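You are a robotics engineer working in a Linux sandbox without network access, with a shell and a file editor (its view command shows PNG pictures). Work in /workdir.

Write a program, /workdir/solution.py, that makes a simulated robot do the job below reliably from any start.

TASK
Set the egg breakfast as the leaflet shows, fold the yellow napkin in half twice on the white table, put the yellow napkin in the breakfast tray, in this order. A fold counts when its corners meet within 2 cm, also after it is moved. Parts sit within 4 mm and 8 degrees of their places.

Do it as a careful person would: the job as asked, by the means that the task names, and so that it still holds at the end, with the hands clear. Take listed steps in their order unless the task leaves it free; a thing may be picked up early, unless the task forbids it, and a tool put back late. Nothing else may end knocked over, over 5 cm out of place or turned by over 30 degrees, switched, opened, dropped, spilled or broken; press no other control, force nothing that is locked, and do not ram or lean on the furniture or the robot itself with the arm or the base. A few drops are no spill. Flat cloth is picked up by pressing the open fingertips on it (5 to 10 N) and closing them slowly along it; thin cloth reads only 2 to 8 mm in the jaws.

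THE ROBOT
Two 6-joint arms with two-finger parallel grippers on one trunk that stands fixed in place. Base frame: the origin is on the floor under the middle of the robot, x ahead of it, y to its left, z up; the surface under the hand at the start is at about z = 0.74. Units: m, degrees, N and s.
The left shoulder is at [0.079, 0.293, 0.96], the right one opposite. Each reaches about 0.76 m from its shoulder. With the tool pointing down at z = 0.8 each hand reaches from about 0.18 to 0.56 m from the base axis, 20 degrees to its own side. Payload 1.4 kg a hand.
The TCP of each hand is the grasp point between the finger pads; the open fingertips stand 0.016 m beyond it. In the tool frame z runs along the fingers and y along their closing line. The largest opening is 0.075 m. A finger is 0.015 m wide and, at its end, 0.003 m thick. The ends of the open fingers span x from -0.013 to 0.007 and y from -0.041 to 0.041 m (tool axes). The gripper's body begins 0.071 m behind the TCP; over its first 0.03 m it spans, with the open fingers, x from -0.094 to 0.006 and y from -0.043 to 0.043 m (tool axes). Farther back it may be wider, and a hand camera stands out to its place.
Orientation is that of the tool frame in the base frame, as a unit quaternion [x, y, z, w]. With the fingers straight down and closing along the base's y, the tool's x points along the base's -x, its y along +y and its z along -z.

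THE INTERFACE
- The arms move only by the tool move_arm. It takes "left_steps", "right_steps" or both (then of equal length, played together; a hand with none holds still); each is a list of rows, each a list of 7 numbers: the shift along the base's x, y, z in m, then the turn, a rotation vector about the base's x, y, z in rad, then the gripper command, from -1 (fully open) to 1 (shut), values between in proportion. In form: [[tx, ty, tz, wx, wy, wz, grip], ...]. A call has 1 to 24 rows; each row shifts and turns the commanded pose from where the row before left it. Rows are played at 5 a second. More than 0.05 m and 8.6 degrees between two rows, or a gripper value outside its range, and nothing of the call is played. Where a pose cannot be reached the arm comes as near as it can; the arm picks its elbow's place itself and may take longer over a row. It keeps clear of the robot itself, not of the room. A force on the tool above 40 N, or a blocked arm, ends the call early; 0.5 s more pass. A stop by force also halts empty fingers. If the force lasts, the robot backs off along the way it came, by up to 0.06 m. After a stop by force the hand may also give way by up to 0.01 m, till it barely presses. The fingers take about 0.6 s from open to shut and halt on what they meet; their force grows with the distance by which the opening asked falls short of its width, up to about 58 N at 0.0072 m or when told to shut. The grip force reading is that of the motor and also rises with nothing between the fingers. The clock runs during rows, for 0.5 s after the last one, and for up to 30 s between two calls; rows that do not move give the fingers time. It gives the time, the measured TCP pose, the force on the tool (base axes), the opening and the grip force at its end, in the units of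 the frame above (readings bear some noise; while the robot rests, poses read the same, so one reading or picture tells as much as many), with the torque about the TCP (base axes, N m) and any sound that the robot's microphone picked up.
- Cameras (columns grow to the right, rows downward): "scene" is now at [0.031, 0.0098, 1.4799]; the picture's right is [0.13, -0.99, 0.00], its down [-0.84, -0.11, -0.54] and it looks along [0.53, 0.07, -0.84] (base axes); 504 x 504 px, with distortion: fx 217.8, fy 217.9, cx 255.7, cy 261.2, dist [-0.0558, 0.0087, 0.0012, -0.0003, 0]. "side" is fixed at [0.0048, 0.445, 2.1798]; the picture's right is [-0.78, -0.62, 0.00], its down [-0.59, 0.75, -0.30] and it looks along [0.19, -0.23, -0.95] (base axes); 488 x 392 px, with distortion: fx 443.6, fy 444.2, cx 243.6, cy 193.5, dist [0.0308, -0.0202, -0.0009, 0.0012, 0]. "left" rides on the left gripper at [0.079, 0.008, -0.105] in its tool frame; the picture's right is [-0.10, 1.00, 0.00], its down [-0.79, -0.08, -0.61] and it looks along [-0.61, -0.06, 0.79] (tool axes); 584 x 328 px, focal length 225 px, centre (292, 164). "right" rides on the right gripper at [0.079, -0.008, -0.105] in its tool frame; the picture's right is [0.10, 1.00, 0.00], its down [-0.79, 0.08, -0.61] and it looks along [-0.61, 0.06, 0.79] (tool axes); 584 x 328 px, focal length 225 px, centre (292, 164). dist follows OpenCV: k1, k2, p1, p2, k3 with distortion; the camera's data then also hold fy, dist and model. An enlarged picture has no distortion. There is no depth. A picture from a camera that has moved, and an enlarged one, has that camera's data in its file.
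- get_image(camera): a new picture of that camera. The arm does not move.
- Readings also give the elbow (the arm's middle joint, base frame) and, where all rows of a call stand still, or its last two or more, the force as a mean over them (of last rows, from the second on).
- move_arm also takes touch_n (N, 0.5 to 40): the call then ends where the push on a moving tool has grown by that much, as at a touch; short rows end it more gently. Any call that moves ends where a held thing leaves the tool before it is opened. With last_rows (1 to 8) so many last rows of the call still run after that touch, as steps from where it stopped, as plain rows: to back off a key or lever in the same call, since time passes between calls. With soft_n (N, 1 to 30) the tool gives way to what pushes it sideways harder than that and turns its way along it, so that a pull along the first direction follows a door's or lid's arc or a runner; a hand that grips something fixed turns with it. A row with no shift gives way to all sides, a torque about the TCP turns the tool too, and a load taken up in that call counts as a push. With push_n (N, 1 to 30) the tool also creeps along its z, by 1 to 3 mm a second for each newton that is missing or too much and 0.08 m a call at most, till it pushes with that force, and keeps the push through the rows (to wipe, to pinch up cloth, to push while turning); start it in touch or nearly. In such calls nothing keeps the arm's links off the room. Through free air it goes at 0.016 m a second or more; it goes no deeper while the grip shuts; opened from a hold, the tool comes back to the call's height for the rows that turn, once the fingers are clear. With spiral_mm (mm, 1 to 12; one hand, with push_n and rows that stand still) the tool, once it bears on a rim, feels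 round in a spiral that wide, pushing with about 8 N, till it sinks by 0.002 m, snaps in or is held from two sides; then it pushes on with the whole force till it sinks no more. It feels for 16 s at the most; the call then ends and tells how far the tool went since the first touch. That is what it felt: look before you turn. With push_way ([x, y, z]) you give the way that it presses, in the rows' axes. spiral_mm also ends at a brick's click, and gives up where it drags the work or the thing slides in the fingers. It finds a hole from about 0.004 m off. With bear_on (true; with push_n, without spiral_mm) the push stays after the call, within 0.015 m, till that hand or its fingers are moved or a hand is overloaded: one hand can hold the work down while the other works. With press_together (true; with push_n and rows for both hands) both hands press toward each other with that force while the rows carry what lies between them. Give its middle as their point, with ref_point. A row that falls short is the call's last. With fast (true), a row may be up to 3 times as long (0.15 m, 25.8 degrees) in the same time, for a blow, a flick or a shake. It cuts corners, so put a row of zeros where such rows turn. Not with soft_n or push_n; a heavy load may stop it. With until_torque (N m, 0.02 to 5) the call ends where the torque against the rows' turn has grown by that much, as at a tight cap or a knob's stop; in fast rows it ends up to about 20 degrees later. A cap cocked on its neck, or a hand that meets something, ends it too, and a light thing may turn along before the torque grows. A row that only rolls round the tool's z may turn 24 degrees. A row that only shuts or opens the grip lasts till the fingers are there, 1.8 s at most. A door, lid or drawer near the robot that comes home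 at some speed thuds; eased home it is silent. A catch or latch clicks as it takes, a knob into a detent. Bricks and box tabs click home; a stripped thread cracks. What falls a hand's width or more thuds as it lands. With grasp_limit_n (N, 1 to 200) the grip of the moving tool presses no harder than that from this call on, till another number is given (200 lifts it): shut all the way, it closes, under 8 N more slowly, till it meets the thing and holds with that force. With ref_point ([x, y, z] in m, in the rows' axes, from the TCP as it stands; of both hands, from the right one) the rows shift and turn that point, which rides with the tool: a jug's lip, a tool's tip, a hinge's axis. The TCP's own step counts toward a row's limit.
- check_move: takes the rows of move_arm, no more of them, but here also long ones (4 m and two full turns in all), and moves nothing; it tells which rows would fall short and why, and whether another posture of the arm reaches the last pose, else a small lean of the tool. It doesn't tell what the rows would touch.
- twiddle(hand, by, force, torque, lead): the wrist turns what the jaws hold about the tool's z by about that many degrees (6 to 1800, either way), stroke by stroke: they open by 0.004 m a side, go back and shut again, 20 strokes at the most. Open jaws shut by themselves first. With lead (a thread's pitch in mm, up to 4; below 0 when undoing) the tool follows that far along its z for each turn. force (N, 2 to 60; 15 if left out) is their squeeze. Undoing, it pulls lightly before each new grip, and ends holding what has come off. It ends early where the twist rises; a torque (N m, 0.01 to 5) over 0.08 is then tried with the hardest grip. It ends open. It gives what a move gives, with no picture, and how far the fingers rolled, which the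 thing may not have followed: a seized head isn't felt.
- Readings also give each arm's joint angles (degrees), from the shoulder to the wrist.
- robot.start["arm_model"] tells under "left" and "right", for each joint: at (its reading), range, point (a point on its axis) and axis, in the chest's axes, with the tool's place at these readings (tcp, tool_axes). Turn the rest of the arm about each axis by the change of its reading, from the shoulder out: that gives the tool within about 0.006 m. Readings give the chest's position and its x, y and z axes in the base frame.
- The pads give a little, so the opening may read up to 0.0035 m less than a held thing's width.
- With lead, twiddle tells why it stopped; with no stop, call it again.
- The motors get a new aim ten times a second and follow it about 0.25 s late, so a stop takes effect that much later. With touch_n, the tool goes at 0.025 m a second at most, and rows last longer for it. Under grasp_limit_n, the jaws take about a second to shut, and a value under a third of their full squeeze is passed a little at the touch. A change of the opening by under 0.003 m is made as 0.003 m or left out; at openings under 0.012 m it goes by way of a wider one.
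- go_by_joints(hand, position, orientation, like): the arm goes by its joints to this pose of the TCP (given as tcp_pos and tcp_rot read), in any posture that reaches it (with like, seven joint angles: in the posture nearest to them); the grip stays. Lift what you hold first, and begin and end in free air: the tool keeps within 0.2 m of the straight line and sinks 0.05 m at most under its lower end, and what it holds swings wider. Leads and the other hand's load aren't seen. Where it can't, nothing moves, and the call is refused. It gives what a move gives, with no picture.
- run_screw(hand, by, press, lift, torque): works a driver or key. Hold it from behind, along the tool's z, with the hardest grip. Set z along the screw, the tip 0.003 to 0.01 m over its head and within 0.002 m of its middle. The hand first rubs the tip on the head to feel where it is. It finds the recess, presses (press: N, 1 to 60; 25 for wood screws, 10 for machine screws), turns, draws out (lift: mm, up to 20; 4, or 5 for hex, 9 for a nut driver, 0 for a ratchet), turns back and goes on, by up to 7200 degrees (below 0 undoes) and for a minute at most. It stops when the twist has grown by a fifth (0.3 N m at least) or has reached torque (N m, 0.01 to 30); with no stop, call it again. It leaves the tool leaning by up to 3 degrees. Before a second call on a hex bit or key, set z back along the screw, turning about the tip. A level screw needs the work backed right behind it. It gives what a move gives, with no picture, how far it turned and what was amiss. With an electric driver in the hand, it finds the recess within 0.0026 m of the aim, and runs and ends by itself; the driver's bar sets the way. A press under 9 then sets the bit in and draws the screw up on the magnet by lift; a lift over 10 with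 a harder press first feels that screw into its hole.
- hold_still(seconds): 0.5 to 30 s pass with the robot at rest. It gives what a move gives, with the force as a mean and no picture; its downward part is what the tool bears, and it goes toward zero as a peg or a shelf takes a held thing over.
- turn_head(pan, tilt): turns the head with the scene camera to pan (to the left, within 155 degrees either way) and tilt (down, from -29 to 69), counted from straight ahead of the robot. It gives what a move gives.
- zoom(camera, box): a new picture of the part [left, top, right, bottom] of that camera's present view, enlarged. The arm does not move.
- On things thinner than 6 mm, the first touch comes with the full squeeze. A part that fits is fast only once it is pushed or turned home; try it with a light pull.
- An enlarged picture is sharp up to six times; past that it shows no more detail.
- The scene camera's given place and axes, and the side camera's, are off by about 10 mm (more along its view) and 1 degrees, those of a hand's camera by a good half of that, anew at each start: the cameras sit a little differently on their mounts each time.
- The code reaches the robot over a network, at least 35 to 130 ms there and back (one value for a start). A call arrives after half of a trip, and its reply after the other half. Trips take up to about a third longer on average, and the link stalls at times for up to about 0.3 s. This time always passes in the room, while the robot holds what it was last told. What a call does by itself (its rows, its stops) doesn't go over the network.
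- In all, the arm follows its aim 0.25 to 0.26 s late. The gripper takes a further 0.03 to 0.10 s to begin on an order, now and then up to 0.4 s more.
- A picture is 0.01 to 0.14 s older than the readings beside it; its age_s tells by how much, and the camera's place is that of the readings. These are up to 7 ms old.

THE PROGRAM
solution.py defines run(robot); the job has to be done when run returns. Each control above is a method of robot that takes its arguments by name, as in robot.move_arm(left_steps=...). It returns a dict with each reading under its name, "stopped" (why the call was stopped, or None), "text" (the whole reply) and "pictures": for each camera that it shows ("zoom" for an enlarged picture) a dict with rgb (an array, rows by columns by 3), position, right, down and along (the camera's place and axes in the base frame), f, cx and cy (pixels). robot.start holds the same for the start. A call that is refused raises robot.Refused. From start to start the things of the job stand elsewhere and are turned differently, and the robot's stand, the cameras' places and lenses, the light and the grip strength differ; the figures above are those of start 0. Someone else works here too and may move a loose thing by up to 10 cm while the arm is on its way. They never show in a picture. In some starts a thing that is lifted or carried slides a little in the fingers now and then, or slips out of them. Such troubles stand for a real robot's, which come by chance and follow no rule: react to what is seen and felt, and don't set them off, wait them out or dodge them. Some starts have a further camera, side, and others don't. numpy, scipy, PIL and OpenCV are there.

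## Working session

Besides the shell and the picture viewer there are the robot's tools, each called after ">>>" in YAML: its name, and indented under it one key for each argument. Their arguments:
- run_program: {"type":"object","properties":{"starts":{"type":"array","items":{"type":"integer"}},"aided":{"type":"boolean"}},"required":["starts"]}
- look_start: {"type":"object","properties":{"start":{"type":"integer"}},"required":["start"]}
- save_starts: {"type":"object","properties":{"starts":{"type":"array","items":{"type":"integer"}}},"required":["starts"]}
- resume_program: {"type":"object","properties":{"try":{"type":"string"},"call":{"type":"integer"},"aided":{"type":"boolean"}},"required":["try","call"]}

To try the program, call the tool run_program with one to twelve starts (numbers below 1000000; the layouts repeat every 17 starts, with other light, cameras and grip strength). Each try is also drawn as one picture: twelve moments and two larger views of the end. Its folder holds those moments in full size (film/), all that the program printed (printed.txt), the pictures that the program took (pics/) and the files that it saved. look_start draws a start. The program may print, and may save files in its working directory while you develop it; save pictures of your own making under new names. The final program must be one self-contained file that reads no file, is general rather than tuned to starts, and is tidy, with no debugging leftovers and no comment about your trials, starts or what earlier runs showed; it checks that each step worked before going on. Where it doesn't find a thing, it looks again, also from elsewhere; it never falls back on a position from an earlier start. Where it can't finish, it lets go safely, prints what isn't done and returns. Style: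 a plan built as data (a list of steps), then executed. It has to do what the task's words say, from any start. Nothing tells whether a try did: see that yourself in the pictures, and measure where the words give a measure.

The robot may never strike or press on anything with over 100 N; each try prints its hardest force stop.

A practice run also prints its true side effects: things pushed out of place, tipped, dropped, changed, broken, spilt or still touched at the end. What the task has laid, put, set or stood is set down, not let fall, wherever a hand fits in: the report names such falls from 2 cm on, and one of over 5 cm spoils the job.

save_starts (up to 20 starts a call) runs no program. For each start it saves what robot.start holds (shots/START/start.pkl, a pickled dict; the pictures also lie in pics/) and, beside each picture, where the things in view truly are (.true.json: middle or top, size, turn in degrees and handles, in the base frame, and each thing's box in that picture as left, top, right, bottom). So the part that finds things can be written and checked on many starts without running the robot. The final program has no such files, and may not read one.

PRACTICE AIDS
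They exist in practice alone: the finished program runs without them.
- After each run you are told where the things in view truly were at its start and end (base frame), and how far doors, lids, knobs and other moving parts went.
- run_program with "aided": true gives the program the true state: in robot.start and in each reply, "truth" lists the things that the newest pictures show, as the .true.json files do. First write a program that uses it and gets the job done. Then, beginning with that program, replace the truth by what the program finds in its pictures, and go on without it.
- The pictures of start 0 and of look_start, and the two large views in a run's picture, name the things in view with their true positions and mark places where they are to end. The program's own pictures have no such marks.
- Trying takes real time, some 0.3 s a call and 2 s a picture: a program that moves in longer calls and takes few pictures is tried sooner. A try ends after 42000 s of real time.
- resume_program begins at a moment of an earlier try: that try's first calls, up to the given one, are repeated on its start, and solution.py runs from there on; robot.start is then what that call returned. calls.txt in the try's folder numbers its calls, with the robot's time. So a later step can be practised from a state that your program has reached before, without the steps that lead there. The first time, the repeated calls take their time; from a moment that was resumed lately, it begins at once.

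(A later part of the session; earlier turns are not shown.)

```bash
cd /workdir && cat src/p1_math.py src/p4_robot.py
```

```text
"""Sets the egg breakfast, folds the napkin twice and lays it in the tray.

Everything is found by fitting the outlines of known shapes to camera pictures.  Poses are 4 x 4
matrices in the base frame; lengths are metres and angles radians, unless a name says degrees.
"""
import cv2
import numpy as np
from scipy.ndimage import maximum_filter, uniform_filter1d
from scipy.spatial.transform import Rotation

MM = 1e-3
DEG = np.pi / 180
TABLE = 0.74
X, Y, Z = np.eye(3)


class Trouble(Exception):
    """A step didn't go as planned."""


# ---------------------------------------------------------------- geometry

def unit(v):
    v = np.asarray(v, float)
    return v / (np.linalg.norm(v, axis=-1, keepdims=True) + 1e-12)


def norm(v):
    return float(np.linalg.norm(v))


def wrap(angle):
    return (angle + np.pi) % (2 * np.pi) - np.pi


def heading(v):
    return float(np.arctan2(v[1], v[0]))


def rot(vector):
    return cv2.Rodrigues(np.asarray(vector, float))[0]


def rotvec(matrix):
    return Rotation.from_matrix(matrix[:3, :3]).as_rotvec()


def pose(position=(0, 0, 0), rotation=None):
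    T = np.eye(4)
    T[:3, 3] = position
    if rotation is not None:
        T[:3, :3] = rotation
    return T


def inv(T):
    return pose(-T[:3, :3].T @ T[:3, 3], T[:3, :3].T)


def apply(T, points):
    return np.asarray(points) @ T[:3, :3].T + T[:3, 3]


def shifted(T, by):
    return pose(T[:3, 3] + by, T[:3, :3])


def nudge(x, pivot):
    """The motion that turns by x[3:] about the pivot and then shifts by x[:3]."""
    R = rot(x[3:])
    return pose(pivot + x[:3] - R @ pivot, R)


def motion(T, pivot):
    """The inverse of nudge."""
    return np.r_[apply(T, pivot) - pivot, rotvec(T)]


def blend(A, B, share):
    return nudge(share * motion(B @ inv(A), A[:3, 3]), A[:3, 3]) @ A


def spread(shift, turn):
    """The covariance of a pose from its standard deviations."""
    return np.diag(np.r_[np.ones(3) * shift, np.ones(3) * turn] ** 2)


def pointing(yaw, tilt=0.0, lean=0.0):
    """A tool rotation: fingers down, tipped towards the heading yaw by tilt and to its left by lean."""
    return rot(yaw * Z) @ rot(lean * X) @ rot(-tilt * Y) @ np.diag([-1.0, 1.0, -1.0])


def segment(a, b, n):
    """Points along a straight edge, each with the step to the next."""
    a, b = np.asarray(a, float), np.asarray(b, float)
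    return np.c_[a + (np.arange(n)[:, None] + 0.5) / n * (b - a), np.tile((b - a) / n, (n, 1))]


def circle(centre, radius, n):
    """Points and steps round a level circle, anticlockwise."""
    a = np.arange(n) * 2 * np.pi / n
    c, s = np.cos(a), np.sin(a)
    return np.c_[centre + radius * np.c_[c, s, 0 * a], a[1] * radius * np.c_[-s, c, 0 * a]]


def backwards(edges):
    return edges * [1, 1, 1, -1, -1, -1]


# ---------------------------------------------------------------- the robot

OPEN = 75 * MM
TIP = 16 * MM * Z


class Arm:
    """One arm's kinematics and readings, and the aim that its soft joints need to reach a pose."""
    UPPER, FORE, WRIST, HAND = 0.264, np.array([0.245, 0, 0.06]), 0.074, np.array([0.044, 0, 0.1664])
    FLANGE = np.array([[0, 0, 1.0], [0, 1, 0], [-1, 0, 0]])
    LOW, HIGH = np.radians([[-140, -85, 24, -86, -86, -115], [140, 114, 165, 86, 86, 115]])
    FRICTION = np.radians([0.3, 0.85, 0.6, 0.5, 0.35, 0.4])
    STIFFNESS = np.array([80, 80, 80, 10, 10, 10])
    SHELL = MM * np.array([[-44, 0, -125, 38], [86, -8, -114, 17], [60, -8, -110, 8], [35, -8, -105, 8]] +
                          [[x, y, -91, 20] for x in (-12, -44, -76) for y in (-36, 0, 36)])
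    FINGER = MM * np.array([[5, 1.5, 14, 2], [-3, 1.5, 14, 2], [4, 3, 3, 3.5], [-12, 3, 4, 3.5], [2, 4, -10, 5],
                            [-12, 4, -10, 5], [-26, 4, -10, 5], [-1, 8, -26, 8], [-22, 8, -26, 8], [-42, 7, -27, 7],
                            [-5, 12, -48, 12], [-32, 12, -48, 12], [-62, 11, -49, 11], [-80, 11, -62, 11]])
    BACKLASH = np.radians([0.18, 0, 0, 0.05, 0.07, 0.1])

    def __init__(self, side, start):
        self.side, self.sign = side, 1 if side == 'left' else -1
        self.base = np.array(start['chest position']) + [0.06, 0.3 * self.sign, 0]
        self.errors = np.zeros(15)
        self.read(start)
        self.aim, self.goal, self.way, self.opening = self.forward(self.q), self.q, np.zeros(6), OPEN
        self.push = np.zeros(3)
        self.lag = np.c_[np.zeros(6), self.FRICTION]
        self.doubt = np.array([np.diag([f, f / 4]) ** 2 for f in self.FRICTION])
        self.mount = inv(self.aim) @ Picture.placed(start['pictures'][side])

    def read(self, reply):
        turn = Rotation.from_quat(reply[self.side + '_tcp_rot']).as_matrix()
        self.q = self.inverse(pose(reply[self.side + '_tcp_pos'], turn))
        self.gap = reply[self.side + '_finger_gap']
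        self.force = np.array(reply[self.side + '_wrist_force'])

    def links(self, q):
        """The places of the elbow, of the wrist's two joints and of its motor, and the tool's pose."""
        plane = rot(q[0] * Z)
        elbow = self.base + plane @ (0.02 * X + self.UPPER * rot(q[1] * Y) @ Z)
        knuckle = elbow + plane @ rot((q[1] + q[2] - np.pi / 2) * Y) @ self.FORE
        hand = plane @ rot((q[1] + q[2] + q[3] - np.pi / 2) * Y)
        wrist = knuckle + self.WRIST * hand[:, 0]
        R = hand @ rot(q[4] * Z) @ rot(q[5] * X) @ self.FLANGE
        return elbow, knuckle, wrist, wrist + 0.065 * hand[:, 2], pose(wrist + R @ self.HAND, R)

    def forward(self, q):
        return self.links(q)[-1]

    def spheres(self, T, opening):
        """Centres and radii of spheres that make up the arm with its tool at T, the fingers last."""
        elbow, knuckle, wrist, motor, _ = self.links(self.inverse(T))
        shares = np.linspace(0, 1, 7)[:, None]
        crook = elbow + 0.3 * rot(0.5 * unit(np.cross(knuckle - elbow, elbow - self.base))) @ (knuckle - elbow)
        links = np.vstack([self.base + shares * (elbow - self.base), crook + shares * (knuckle - crook), wrist, motor])
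        radii = np.array([60, 45, 40, 40, 40, 48, 55, 52, 46, 40, 40, 40, 42, 44, 42, 44]) * MM
        hand = np.vstack([self.SHELL * [1, -self.sign, 1, 1]] +
                         [(self.FINGER + [0, opening / 2, 0, 0]) * [1, side, 1, 1] for side in (-1, 1)])
        return np.vstack([links, apply(T, hand[:, :3])]), np.r_[radii, hand[:, 3]]

    def inverse(self, T):
        """The joint angles for a pose; beyond the arm's reach the elbow is under its limit."""
        wrist = apply(T, -self.HAND) - self.base
        swing = heading(wrist)
        M = rot(-swing * Z) @ T[:3, :3] @ self.FLANGE.T
        pitch = np.arctan2(-M[2, 0], M[0, 0])
        out = np.hypot(wrist[0], wrist[1]) - 0.02 - self.WRIST * np.cos(pitch)
        up = wrist[2] + self.WRIST * np.sin(pitch)
        fore = norm(self.FORE)
        cosine = (out ** 2 + up ** 2 - self.UPPER ** 2 - fore ** 2) / (2 * self.UPPER * fore)
        bend = np.arccos(max(cosine, -1)) if cosine < 1 else -np.sqrt(2 * cosine - 2)
        shoulder = np.arctan2(out, up) - np.arctan2(fore * np.sin(bend), self.UPPER + fore * np.cos(bend))
        elbow = bend + np.arctan2(self.FORE[2], self.FORE[0])
        return np.array([swing, shoulder, elbow, wrap(pitch + np.pi / 2 - shoulder - elbow),
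                         np.arcsin(np.clip(M[1, 0], -1, 1)), np.arctan2(-M[1, 2], M[1, 1])])

    def slip(self, q, errors):
        """How far the links stand from the motors' angles: by a fixed offset and by their weight."""
        upper, fore, hand = np.sin(q[1]), np.sin(q[1] + q[2] - 0.24), np.sin(q[1] + q[2] + q[3])
        return errors[:6] + np.r_[0, errors[6:9] * [upper + 0.6 * fore, fore + 0.4 * hand, hand], 0, 0]

    def true(self, q, errors):
        """Where the tool truly is at these motor angles, given the errors of the joints and the base."""
        return nudge(errors[9:], self.base) @ self.forward(q + self.slip(q, errors) - self.way * self.BACKLASH)

    @property
    def pose(self):
        return self.true(self.q, self.errors)

    @property
    def target(self):
        """The true pose that the tool was last sent to."""
        return self.true(self.goal, self.errors)

    def joints(self, T):
        """The motor angles that bring the tool truly to a pose."""
        q = self.inverse(inv(nudge(self.errors[9:], self.base)) @ T)
        return q - self.slip(q - self.errors[:6], self.errors) + self.way * self.BACKLASH

    def margin(self, T):
        """How far the joints stay from their limits at a pose; below zero it is out of reach."""
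        q = self.joints(T)
        return float(np.minimum(q - self.LOW, self.HIGH - q).min())

    def line(self, T, speed=0.12, start=None):
        """Poses, one for each row, that ease along the straight line to T."""
        start = self.target if start is None else start
        step = motion(T @ inv(start), start[:3, 3])
        return [blend(start, T, s) for s in eased(max(norm(step[:3]), 0.25 * norm(step[3:])), speed)]

    def sweep(self, T, speed=0.18, rise=0.0):
        """Poses that ease to T by an even turn of all joints, with the shoulder raised on the way."""
        a, b = self.inverse(self.target), self.inverse(T)
        length = max(norm(T[:3, 3] - self.target[:3, 3]), np.abs((b - a) * [0.45, 0.4, 0.35, 0.25, 0.25, 0.25]).max())
        return [self.forward(a + s * (b - a) - rise * (1 - (2 * s - 1) ** 4) * np.eye(6)[1])
                for s in eased(length + 0.6 * rise, speed)]

    def aim_at(self, T):
        """The pose to command: each joint is aimed past its goal by as much as it trails."""
        step = self.joints(T) - self.goal
        self.way = np.where(np.abs(step) > 0.04 * DEG, np.sign(step), self.way)
        self.goal = np.where(np.abs(step) > 0.04 * DEG, self.joints(T), self.goal)
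        return self.forward(self.goal + self.lag[:, 0] + self.way * self.lag[:, 1] + self.give(self.goal))

    def give(self, q):
        """How far the joints give way when the fingertips exert the push."""
        if not self.push.any():
            return np.zeros(6)
        tips = np.array([apply(self.forward(q + step), TIP) for step in 1e-5 * np.eye(7, 6)])
        return (tips[:6] - tips[6]) / 1e-5 @ self.push / self.STIFFNESS

    def learn(self, before):
        """Updates the joints' lags after a free move from the angles `before`."""
        trailing = self.inverse(self.aim) - self.q
        travel = norm(self.q - before)
        for j, way in enumerate(self.way):
            self.doubt[j] += np.diag([0.3, 0.15]) ** 2 * self.FRICTION[j] ** 2 * (0.05 + min(travel, 1))
            h = np.array([1, way])
            noise = 0.06 * DEG if way else self.FRICTION[j]
            gain = self.doubt[j] @ h / (h @ self.doubt[j] @ h + noise ** 2)
            self.lag[j] += gain * (trailing[j] - h @ self.lag[j])
            self.doubt[j] -= np.outer(gain, h @ self.doubt[j])
        self.lag[:, 1] = np.clip(self.lag[:, 1], 0.3 * self.FRICTION, 2.5 * self.FRICTION)

    def lose_track(self):
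        """Guesses the command after the robot has changed it by itself."""
        self.goal = self.q
        self.aim = self.forward(self.q + self.way * self.lag[:, 1])
        self.lag[:, 0] = 0
        self.doubt[:, 0, 0] += (2 * self.FRICTION) ** 2


def eased(length, speed):
    """The shares of a way that are done after each row, with a soft start and end."""
    n = max(1, int(np.ceil(5 * length / speed + min(2.0, length / (3 * MM)) - 1)))
    rates = np.minimum(np.minimum(np.arange(n) + 1, n - np.arange(n)), 2.5)
    return np.cumsum(rates) / rates.sum()


def grip_command(opening):
    return float(np.clip(1 - 2 * opening / OPEN, -1, 1))


class Body:
    """Both arms and the cameras."""

    def __init__(self, robot):
        self.robot = robot
        self.left, self.right = self.arms = [Arm(side, robot.start) for side in ('left', 'right')]
        self.lenses = dict(robot.start['pictures'])

    def call(self, control, **arguments):
        reply = getattr(self.robot, control)(**arguments)
        for arm in self.arms:
            arm.read(reply)
        return reply

    def play(self, aims, openings=None, **options):
        """Commands the aims, a list of poses for each arm, row by row.  Returns the last reply."""
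        rows = {arm: [] for arm in aims}
        for k in range(max(map(len, aims.values()))):
            steps = {}
            for arm, path in aims.items():
                aim = path[min(k, len(path) - 1)]
                steps[arm], arm.aim = motion(aim @ inv(arm.aim), arm.aim[:3, 3]), aim
                if openings and arm in openings:
                    arm.opening = openings[arm][min(k, len(openings[arm]) - 1)]
            parts = 1 + int(max(max(norm(s[:3]) / 0.049, norm(s[3:]) / (8.4 * DEG)) for s in steps.values()))
            for arm, step in steps.items():
                rows[arm] += [[*(step / parts).tolist(), grip_command(arm.opening)]] * parts
        count = len(next(iter(rows.values())))
        size = int(np.ceil(count / np.ceil(count / 24)))
        for k in range(0, count, size):
            reply = self.call('move_arm', **{arm.side + '_steps': r[k:k + size] for arm, r in rows.items()}, **options)
            short = "robot's body" in reply['text']
            if reply['stopped'] or short:
                break
        if reply['stopped'] or short:
            for arm in aims:
                arm.lose_track()
        if short:
            raise Trouble('an arm came too near the robot itself')
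        return reply

    def move(self, paths, openings=None, rest=0, free=True, **options):
        """Takes the tools along true poses.  Only a move through free air teaches the joints' lags."""
        before = {arm: arm.q for arm in paths}
        for arm, path in paths.items():
            if arm.margin(path[-1]) < -1.5 * DEG:
                raise Trouble(f'the {arm.side} arm cannot reach there')
        aims = {arm: [arm.aim_at(T) for T in path + path[-1:] * rest] for arm, path in paths.items()}
        reply = self.play(aims, openings, **options)
        if reply['stopped'] and free:
            raise Trouble('a move was stopped: ' + str(reply['stopped']))
        for arm in paths:
            if free:
                arm.learn(before[arm])
        return reply

    def settle(self, targets, within=0.6 * MM, tries=4):
        """Corrects the tools until they rest at their targets."""
        for _ in range(tries):
            off = {arm: T for arm, T in targets.items() if norm(arm.pose[:3, 3] - T[:3, 3]) > within}
            if not off:
                break
            for arm in off:
                arm.goal = arm.q
            self.move({arm: [T] for arm, T in off.items()}, rest=1)

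    def grip(self, arm, opening, rows=1, **options):
        """Changes the opening evenly over so many rows."""
        openings = np.linspace(min(arm.opening, OPEN), opening, rows + 1)[1:]
        return self.play({arm: [arm.aim] * rows}, {arm: openings}, **options)

    def picture(self, camera, box=None):
        """The camera's whole picture, or an enlarged part of it."""
        if box is None:
            return Picture(self.robot.get_image(camera=camera)['pictures'][camera])
        return Picture(self.robot.zoom(camera=camera, box=[int(round(v)) for v in box])['pictures']['zoom'])
```

```bash
cd /workdir && cat src/p2_vision.py src/p3_shapes.py src/p5_belief.py src/p7_cell.py
```

```text
# ---------------------------------------------------------------- pictures and outline fitting

class Picture:
    """An undistorted picture.  Its channels are log brightness, log red/blue and log red/green."""

    def __init__(self, data):
        self.rgb = data['rgb']
        self.size = np.array(self.rgb.shape[1::-1])
        self.pose = self.placed(data)
        self.f, self.centre = data['f'], np.array([data['cx'], data['cy']]) - 0.5
        log = np.log(cv2.GaussianBlur(self.rgb.astype(np.float32), (0, 0), 0.7) + 12)
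        self.channels = np.dstack([log.mean(2), log[..., 0] - log[..., 2], log[..., 0] - log[..., 1]])
        self.blocked = np.zeros(self.rgb.shape[:2], np.uint8)

    @staticmethod
    def placed(data):
        """The camera's pose as the robot gives it."""
        axes = np.array([data['right'], data['down'], data['along']]).T
        return pose(data['position'], Rotation.from_matrix(axes).as_matrix())

    @property
    def eye(self):
        return self.pose[:3, 3]

    def depth(self, points):
        return (points - self.eye) @ self.pose[:3, 2]

    def project(self, points):
        C = (points - self.eye) @ self.pose[:3, :3]
        return C[..., :2] / np.maximum(C[..., 2:], 1e-3) * self.f + self.centre

    def onto(self, pixels, z):
        """Where the pixels' rays meet the level plane at height z."""
        flat = (np.asarray(pixels, float) - self.centre) / self.f
        rays = flat @ self.pose[:3, :2].T + self.pose[:3, 2]
        return self.eye + rays * ((z - self.eye[2]) / rays[..., 2:])

    def shows(self, pixels, border=3):
        inside = ((pixels > border) & (pixels < self.size - 1 - border)).all(-1)
        at = np.clip(pixels, 0, self.size - 1).astype(int)
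        return inside & (self.blocked[at[..., 1], at[..., 0]] == 0)

    def block(self, points, grow=2):
        """Rules out the part of the picture that a convex body covers."""
        points = points[self.depth(points) > 0.01]
        if len(points) > 2:
            hull = cv2.convexHull(np.clip(self.project(points), -3e4, 3e4).astype(np.int32))
            cv2.fillConvexPoly(self.blocked, hull, 1)
            cv2.polylines(self.blocked, [hull], True, 1, 2 * int(grow) + 1)


def sample(image, pixels):
    pixels = pixels.astype(np.float32)
    return cv2.remap(image, pixels[..., 0], pixels[..., 1], cv2.INTER_LINEAR, borderMode=cv2.BORDER_REPLICATE)


# Edges run so that the body is on their left as the camera sees it.  An edge detector gets the steps
# of the channels across an edge, from the body outwards, and tells how much each looks like its edge.

def any_edge(step):
    return (step[..., 0] / 0.035) ** 2 + (step[..., 1] / 0.03) ** 2


def lit_edge(step):
    return (np.minimum(step[..., 0], -0.3 * step[..., 0]) / 0.03) ** 2


def dark_edge(step):
    return (np.maximum(step[..., 0], 0) / 0.08) ** 2


def gated(step, colour_change):
    """Edges count as far as the colour changes across them in the expected way."""
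    return np.clip(5 * uniform_filter1d(colour_change, 5, axis=-1), 0, 1) ** 2 * any_edge(step)


def wood_edge(step):
    return gated(step, (0.17 * step[..., 1] - step[..., 2]) / 0.11)


def blue_edge(step):
    return gated(step, step[..., 1] / 0.3)


def warm_edge(step):
    return gated(step, -step[..., 1] / 0.3)


class Edges:
    """Model edges laid over one picture, with the edge strength found along each one's normal."""

    def __init__(self, picture, T, edges, detector, reach):
        points = apply(T, edges[:, :3])
        pixels = picture.project(points)
        seen = picture.shows(pixels) & (picture.depth(points) > 0.02)
        self.picture, self.points, self.pixels = picture, points[seen], pixels[seen]
        self.count = int(seen.sum())
        if self.count:
            step = 10 * (picture.project(self.points + 0.1 * edges[seen, 3:] @ T[:3, :3].T) - self.pixels)
            along, self.share = unit(step), np.minimum(np.linalg.norm(step, axis=1) / 5, 1)
            self.normal = np.c_[-along[:, 1], along[:, 0]]
            stops = np.arange(-reach - 0.5, reach + 1)
            across = self.pixels[:, None] + stops[:, None] * self.normal[:, None]
            values = sum(sample(picture.channels, across + k * along[:, None]) for k in (-1.5, 0, 1.5)) / 3
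            self.offsets = stops[1:] - 0.5
            self.strength = detector(np.diff(values, axis=1)) * picture.shows(across[:, 1:], 1)

    def pull(self, x, pivot, width):
        """Normal equations that draw the edges, moved by x, to the picture's edges nearby."""
        picture, points = self.picture, apply(nudge(x, pivot), self.points)
        pixels = picture.project(points)
        offset = ((pixels - self.pixels) * self.normal).sum(1)
        weights = self.strength * np.exp(-0.5 * ((self.offsets - offset[:, None]) / width) ** 2)
        total = weights.sum(1)
        miss = weights @ self.offsets / (total + 1e-12) - offset
        trust = self.share * total / (total + 1) / (1 + (2 * miss / width) ** 2)
        inward = -((pixels - picture.centre) * self.normal).sum(1)
        gradient = np.c_[picture.f * self.normal, inward] @ picture.pose[:3, :3].T / picture.depth(points)[:, None]
        J = np.c_[gradient, np.cross(points - pivot - x[:3], gradient)]
        return J.T @ (J * trust[:, None]), J.T @ (trust * miss), trust.sum()


class Fit:
    """A shape's pose, refined from T by its edges in some pictures.

    The covariance is that of a motion about the pivot.  The search starts `within` so many metres of
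    the model's edges.  support is the share of the visible model edges that the pictures bear out.
    """

    def __init__(self, shape, pictures, T, covariance, within, pivot=None):
        self.pivot = T[:3, 3] if pivot is None else pivot
        prior, x = np.linalg.inv(covariance), np.zeros(6)
        self.information, self.support, self.count = np.zeros((6, 6)), 0.0, 0
        scales = [p.f / max(float(p.depth(T[:3, 3])), 0.1) for p in pictures]
        width = within / 2
        while True:
            widths = [max(width * scale, 1.2) for scale in scales]
            now = nudge(x, self.pivot) @ T
            sets = [(Edges(p, now, edges, detector, int(2.5 * w + 2)), w) for p, w in zip(pictures, widths)
                    for edges, detector in shape.edges(apply(inv(now), p.eye), p.f)]
            sets = [(edges, w) for edges, w in sets if edges.count]
            if not sets:
                break
            start, pivot_now = x.copy(), self.pivot + x[:3]
            for _ in range(5):
                pulls = [(edges.pull(x - start, pivot_now, w), 1 / w ** 2) for edges, w in sets]
                self.information = sum(p[0] * weight for p, weight in pulls)
                drive = sum(p[1] * weight for p, weight in pulls)
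                x = x + np.linalg.solve(self.information + prior, drive - prior @ x)
            self.count = sum(edges.share.sum() for edges, _ in sets)
            self.support = sum(p[2] for p, _ in pulls) / self.count
            if max(widths) <= 1.2:
                break
            width /= 2
        self.x, self.pose = x, nudge(x, self.pivot) @ T
        self.covariance = np.linalg.inv(self.information + prior)
        self.strain = float(x @ prior @ x)


# ---------------------------------------------------------------- the shapes of the things

def facing(edges, eye, up=Z):
    """Turns edges of a face round if the camera sees that face from behind."""
    return edges if (eye - edges[0, :3]) @ up > 0 else backwards(edges)


def rectangle(x0, x1, y0, y1, z, step):
    corners = np.array([[x0, y0, z], [x1, y0, z], [x1, y1, z], [x0, y1, z]])
    return [segment(a, b, max(2, int(norm(b - a) / step))) for a, b in zip(corners, np.roll(corners, -1, 0))]


class Tray:
    """The breakfast tray: y runs towards its row of rings, and z from its underside."""
    HALF, HEIGHT, FLOOR, WALL = np.array([120, 172]) * MM, 22 * MM, 6 * MM, 8 * MM
    RING_Y, RING_TOP, RING_WALL, ROUND = 133.8 * MM, 12 * MM, 4 * MM, 2 * MM
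    RINGS = [(-84 * MM, 19.7 * MM), (-27 * MM, 16.7 * MM), (27 * MM, 16.7 * MM), (84 * MM, 19.7 * MM)]
    REST_X, REST_Y, REST_SEAT, REST_TOP = 22 * MM, 80 * MM, 14 * MM, 19 * MM
    DIVIDER, DIVIDER_TOP = (50 * MM, 56 * MM), 14 * MM
    BED = np.array([0, -57, 6]) * MM

    def distances(self, points):
        """How far points lie from the tray's walls, and over its floor or the table round it."""
        out = (np.abs(points[:, :2]) - self.HALF).max(1)
        wall = np.hypot(np.maximum(np.abs(out + self.WALL / 2) - self.WALL / 2, 0), np.maximum(points[:, 2] - self.HEIGHT, 0))
        return wall, points[:, 2] - (out < 0) * np.where(points[:, 1] > self.DIVIDER[0], self.DIVIDER_TOP, self.FLOOR)

    def edges(self, eye, f):
        (w, l), outline = self.HALF, []
        for side in rectangle(-w, w, -l, l, 0, 6 * MM):
            out = unit(np.cross(side[0, 3:], Z))
            beyond = (eye - side[0, :3]) @ out
            if beyond < 0:
                grazed = unit((eye[2] - self.HEIGHT) * out - beyond * Z)
                side[:, :3] += self.HEIGHT * Z + self.ROUND * (grazed - out - Z)
            outline.append(side[1:-1])
        tops = []
        for x, radius in self.RINGS:
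            centre = np.array([x, self.RING_Y, self.RING_TOP])
            tops += [circle(centre, radius + self.RING_WALL, 40), backwards(circle(centre, radius, 36))]
        tops = np.vstack(tops)
        rays = eye - tops[:, :3]
        at_rim = tops[:, :3] + rays * (self.HEIGHT - self.RING_TOP) / rays[:, 2:]
        in_sight = (np.abs(at_rim[:, :2]) < self.HALF - self.WALL - MM).all(1)
        resolved = f * self.RING_WALL * rays[:, 2] / (rays ** 2).sum(1) > 2.2
        return [(np.vstack(outline), wood_edge), (tops[in_sight & resolved], lit_edge)]


class Turned:
    """A body of revolution about z, given by the radii and heights (mm) of its profile from the foot up."""

    def __init__(self, profile, detector, lines=(), smooth=False):
        self.r, self.h = np.array(profile, float).T * MM
        self.radius, self.height, self.detector, self.lines = self.r.max(), self.h[-1], detector, lines
        lengths = np.r_[0, np.cumsum(np.hypot(np.diff(self.r), np.diff(self.h)))]
        s = np.linspace(0, lengths[-1], 1 + int(lengths[-1] / (1.5 * MM)))
        r, h = np.interp(s, lengths, self.r), np.interp(s, lengths, self.h)
        self.side = np.c_[r[1:] + r[:-1], h[1:] + h[:-1]] / 2, unit(np.c_[np.diff(h), -np.diff(r)])
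        self.rims = [] if smooth else [circle(h * Z, r, 60) for r, h in zip(self.r, self.h) if r > 0.45 * self.radius]
        self.surface = np.vstack([circle(h * Z, r, 16)[:, :3] for r, h in zip(r[::3], h[::3])] +
                                 [circle(self.height * Z, self.r[-1], 16)[:, :3]])

    def distance(self, points):
        """Roughly how far the points lie outside the body."""
        z = points[..., 2]
        out = np.hypot(points[..., 0], points[..., 1]) - np.interp(z, self.h, self.r)
        over = np.maximum(-z, z - self.height)
        return np.where((out > 0) & (over > 0), np.hypot(out, over), np.maximum(out, over))

    def clear(self, edges, eye, steps):
        rays = unit(edges[:, :3] - eye)
        return self.distance(edges[:, None, :3] + steps[:, None] * rays[:, None]).min(1) > -0.12 * MM

    def outline(self, eye):
        (r, h), (nr, nh) = self.side[0].T, self.side[1].T
        cosine = (r - nh * (eye[2] - h) / np.maximum(nr, 1e-3)) / max(np.hypot(eye[0], eye[1]), 1e-6)
        r, h, nr, nh, cosine = (v[np.abs(cosine) < 1] for v in (r, h, nr, nh, cosine))
        found = []
        for sign in (-1, 1):
            angle = heading(eye) + sign * np.arccos(cosine)
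            out = np.c_[np.cos(angle), np.sin(angle), 0 * angle]
            points = out * r[:, None] + h[:, None] * Z
            found.append(np.c_[points, 1.5 * MM * unit(np.cross(eye - points, out * nr[:, None] + nh[:, None] * Z))])
        found += [facing(rim, eye) for rim in self.rims]
        found = np.vstack(found)
        steps = np.array([0.7, 1.5, 3, 6, 10, 15, 21, 28, 36]) * MM
        return found[self.clear(found, eye, np.r_[-steps, steps])]

    def edges(self, eye, f):
        sets = [(self.outline(eye), self.detector)]
        for r, h in self.lines:
            line = circle(h * MM * Z, r * MM, 48)
            sets.append((line[self.clear(line, eye, -np.array([1, 3, 8, 20]) * MM)], any_edge))
        return sets


class Egg(Turned):
    def __init__(self, detector, waist=24.5, power=2.0):
        a = np.linspace(-np.pi / 2, np.pi / 2, 61)
        h = 28.5 * (1 + np.sin(a))
        r = np.cos(a) * (1 - 0.15 * np.sin(a))
        super().__init__(np.c_[21 * r / r.max(), h], detector, smooth=True)

    def outline(self, eye):
        """Points spread evenly round the outline, found as the hull of the surface seen from the eye."""
        view = unit(eye - self.height / 2 * Z)
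        across = unit(np.cross(view, Z + 1e-3 * X))
        angles = np.arange(64) * np.pi / 32
        ways = np.cos(angles)[:, None] * across + np.sin(angles)[:, None] * np.cross(view, across)
        normals = unit(ways + view * self.radius / norm(eye - self.height / 2 * Z))
        level = np.hypot(normals[:, 0], normals[:, 1])
        k = (level[:, None] * self.r + normals[:, 2:] * self.h).argmax(1)
        points = np.c_[unit(normals[:, :2]) * self.r[k, None], self.h[k]]
        return np.c_[points, 2.3 * MM * unit(np.cross(eye - points, normals))]


TRAY = Tray()
CUP = Turned([(19, 0), (19, 5), (7.5, 10), (7.5, 15), (22.7, 31), (23.5, 40.5), (22.3, 42)], blue_edge, [(19.7, 42)])
SHAKER = [(15.5, 0), (16, 0.7), (16, 49), (12, 55), (6, 56)]
SALT, PEPPER = Turned(SHAKER, any_edge, [(16, 44)]), Turned(SHAKER, any_edge, [(16, 44)])
BROWN_EGG, WHITE_EGG = Egg(any_edge), Egg(any_edge)


class Fingers:
    """The outline of the fingers as the hand's own camera sees it, in the tool frame."""
    BACK = np.array([[6, 2.66, 15.5], [5.4, 7.58, -9.8], [5.6, 22.03, -45]]) * MM
    HULL = np.array([[7, 0, 16], [7, 3, 16], [-5, 0, 16], [-13, 0, 8], [-42, 0, -20], [7, 7.6, -10]]) * MM
    ROOT = np.array([[7, 0, -10], [7, 7.6, -10], [-32, 0, -10], [7, 23, -45], [7, 25, -70], [7, -40, -70],
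                     [-94, 0, -60], [-94, 23, -70], [-42, 0, -20]]) * MM

    def __init__(self, gap):
        self.gap = gap

    def both(self, points):
        return [(points + self.gap / 2 * Y) * [1, side, 1] for side in (-1, 1)]

    def edges(self, eye, f):
        found = []
        for side, (tip, knee, root) in zip((-1, 1), self.both(self.BACK)):
            end = np.array([6 * MM, side * (self.gap / 2 + 1.5 * MM), 16 * MM])
            edges = np.vstack([segment(root, knee, 18)[3:-1], segment(knee, tip, 10)[1:-1],
                               segment(end + side * 0.5 * MM * Y, end - side * 0.5 * MM * Y, 3)])
            found.append(edges if side > 0 else backwards(edges))
        return [(np.vstack(found), dark_edge)]


# ---------------------------------------------------------------- calibration

class Belief:
    """A Kalman filter over the tray's pose and the errors of the cameras' mounts and of the arms."""
    SCENE, TRAY = slice(0, 6), slice(6, 9)
    JOINTS, MOUNT = {'left': slice(9, 24), 'right': slice(30, 45)}, {'left': slice(24, 30), 'right': slice(45, 51)}

    def __init__(self, body):
        self.body = body
        joints, sag = np.radians([0.8, 1, 1, 2, 2, 2]), np.radians([0.4, 0.6, 0.3])
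        base, mount = np.r_[[4 * MM] * 3, [0.3 * DEG] * 3], np.r_[3 * MM, 3 * MM, 6 * MM, [0.35 * DEG] * 3]
        scene = np.r_[7 * MM, 7 * MM, 15 * MM, [0.8 * DEG] * 3]
        self.P = np.diag(np.r_[scene, np.zeros(3), np.tile(np.r_[joints, sag, base, mount], 2)] ** 2)
        self.x = np.zeros(len(self.P))

    @property
    def tray(self):
        return self.tray_at(self.x)

    def tray_at(self, x):
        east, north, turn = x[self.TRAY]
        return pose([east, north, TABLE], rot(turn * Z))

    def put_tray(self, T, shift=8 * MM, turn=3 * DEG):
        """Forgets where the tray was, and takes T as the new guess."""
        self.x[self.TRAY] = T[0, 3], T[1, 3], heading(T[:, 0])
        self.P[self.TRAY], self.P[:, self.TRAY] = 0, 0
        self.P[self.TRAY, self.TRAY] = np.diag([shift, shift, turn]) ** 2

    def mount(self, arm, x):
        return arm.mount @ nudge(x[self.MOUNT[arm.side]], np.zeros(3))

    def camera(self, arm, x):
        """The true pose of an arm's camera or, with no arm, of the scene camera."""
        if arm is None:
            return Picture.placed(self.body.lenses['scene']) @ nudge(x[self.SCENE], np.zeros(3))
        return arm.true(arm.q, x[self.JOINTS[arm.side]]) @ self.mount(arm, x)

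    def look(self, arm=None, around=None):
        """A picture with its true pose: the whole view, or one enlarged to hold the points `around`."""
        name = arm.side if arm else 'scene'
        lens, camera = self.body.lenses[name], self.camera(arm, self.x)
        picture = self.body.picture(name, None if around is None else frame(lens, apply(inv(camera), around)))
        if arm:
            arm.q = arm.inverse(picture.pose @ inv(arm.mount))
        picture.pose = self.camera(arm, self.x)
        if arm:
            fingers = Fingers(arm.gap)
            for part in fingers.both(fingers.HULL) + fingers.both(fingers.ROOT):
                picture.block(apply(arm.pose, part), 4 * picture.f / lens['f'])
        return picture

    def observe(self, pictures, shape, relative, slack, within, pivot=None, least=0.3):
        """Fits a shape whose pose in the camera's frame is relative(x), and learns from a good fit."""
        camera = pictures[0].pose
        T = camera @ relative(self.x)
        pivot = T[:3, 3] if pivot is None else pivot
        steps = 1e-5 * np.eye(len(self.x))
        H = np.array([motion(camera @ relative(self.x + step) @ inv(T), pivot) for step in steps]).T / 1e-5
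        S = H @ self.P @ H.T + slack
        fit = Fit(shape, pictures, T, S, within, pivot)
        if fit.support < least or fit.count < 20 or fit.strain > 60:
            return None
        gain = self.P @ H.T @ np.linalg.inv(S)
        self.x += gain @ fit.x
        self.P -= gain @ (S - fit.covariance) @ gain.T
        for arm in self.body.arms:
            arm.errors = self.x[self.JOINTS[arm.side]].copy()
        return fit

    def see_tray(self, arm, pictures, within):
        """Learns from pictures of the tray, and corrects their poses by it."""
        slack = spread(1.2 * MM, 0.25 * DEG) if arm else spread(0.6 * MM, 0.15 * DEG)
        fit = self.observe(pictures, TRAY, lambda x: inv(self.camera(arm, x)) @ self.tray_at(x), slack, within)
        if fit:
            for picture in pictures:
                picture.pose = self.tray @ inv(fit.pose) @ picture.pose
        return fit

    def see_fingers(self, arm, picture):
        """Learns from the fingers' outline how the hand's camera is mounted."""
        blocked, picture.blocked = picture.blocked, np.zeros_like(picture.blocked)
        fit = self.observe([picture], Fingers(arm.gap), lambda x: inv(self.mount(arm, x)),
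                           spread(0.3 * MM, 0.1 * DEG), 8 * MM)
        picture.pose, picture.blocked = self.camera(arm, self.x), blocked
        return fit


def frame(lens, points):
    """The box of a camera's picture, in its own proportions, that holds points of the camera's frame."""
    size = np.array(lens['rgb'].shape[1::-1], float)
    pixels = points[:, :2] / np.maximum(points[:, 2:], 0.02) * lens['f'] + [lens['cx'], lens['cy']]
    low, high = np.clip(pixels.min(0), 0, size), np.clip(pixels.max(0), 0, size)
    half = size * max(((high - low) / size).max(), 1 / 6) / 2
    middle = np.clip((low + high) / 2, half, size - half)
    return np.r_[middle - half, middle + half]

# ---------------------------------------------------------------- the work cell

SAFE = TABLE + 0.14
TRUNK = 0.06


def box(x0, x1, y0, y1, z0=TABLE, z1=TABLE):
    return np.array([[x, y, z] for x in (x0, x1) for y in (y0, y1) for z in (z0, z1)])


class Thing:
    """A shape at a pose."""

    def __init__(self, shape, T):
        self.shape, self.pose = shape, T

    def distance(self, points):
        return self.shape.distance(apply(inv(self.pose), points))


class Cell:
    """The robot together with what it knows of itself and of the tray."""

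    def __init__(self, robot):
        self.body = Body(robot)
        self.belief = Belief(self.body)
        self.things = []

    def clearance(self, arm, T, opening, without=(), touching=False):
        """How far an arm with its tool at T stays from the trunk, the table, the tray and the things.

        With `touching`, the fingers may touch the table and the tray's floor.
        """
        centres, radii = arm.spheres(T, opening)
        wall, floor = TRAY.distances(apply(inv(self.belief.tray), centres))
        if touching:
            floor[-2 * len(arm.FINGER):] = 1
        gaps = [np.hypot(centres[:, 0], centres[:, 1]) - TRUNK, wall, floor]
        gaps += [thing.distance(centres) for thing in self.things if thing not in without]
        return float((np.min(gaps, axis=0) - radii).min())

    def apart(self, poses, opening=OPEN):
        """How far the arms stay from each other; one with no pose given stays where it is."""
        (a, ra), (b, rb) = (arm.spheres(poses[arm] if arm in poses else arm.target, opening) for arm in self.body.arms)
        return float((np.linalg.norm(a[:, None] - b, axis=2) - ra[:, None] - rb).min())

    def travel(self, targets, openings=None, load=0.0, speed=0.18):
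        """Swings tools to their targets, as high as it takes to pass all else with a load that long."""
        paths = {}
        for arm, T in targets.items():
            if arm.margin(T) < 0:
                raise Trouble(f'the {arm.side} arm cannot reach there')

            def room(P):
                return min(self.clearance(arm, shifted(P, -load * Z), OPEN), self.apart({arm: P}))

            wanted = min(30 * MM, room(arm.target) - MM, room(T) - MM)
            options = [arm.sweep(T, speed, rise * DEG) for rise in (0, 6, 13, 22, 35)]
            paths[arm] = max(options, key=lambda path: min(wanted, *map(room, path)))
        return self.body.move(paths, openings and {arm: [opening] for arm, opening in openings.items()}, rest=1)

    def park(self, *arms):
        """Swings arms to the sides, out of the scene camera's view of the table."""
        self.travel({arm: arm.forward(np.radians([72 * arm.sign, 14, 82, 80, 0, 0])) for arm in arms}, speed=0.22)

    def tray_view(self, arm, turn, tilt, lean, distance):
        """A reachable pose, clear of the table, from which the hand's camera has the tray in view."""
        centre = self.belief.tray[:3, 3]
        outward = unit((centre - arm.base) * [1, 1, 0])
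        R = pointing(heading(outward) + turn * DEG, tilt * DEG, lean * DEG)
        position = centre - R @ (arm.mount[:3, 3] + distance * unit([-0.35, 0, 1]))
        position[2] = max(position[2], SAFE)
        for back in np.arange(0, 0.4, 0.02):
            T = pose(position - back * outward, R)
            if arm.margin(T) > 4 * DEG:
                return T
        return None

    def calibrate(self, arm, views):
        body, belief, good = self.body, self.belief, 0
        for view in views:
            T = self.tray_view(arm, *view)
            if T is None:
                continue
            self.travel({arm: T})
            picture = belief.look(arm)
            belief.see_fingers(arm, picture)
            fit = belief.see_tray(arm, [picture], 40 * MM if good == 0 else 15 * MM)
            good += fit is not None
        return good
```

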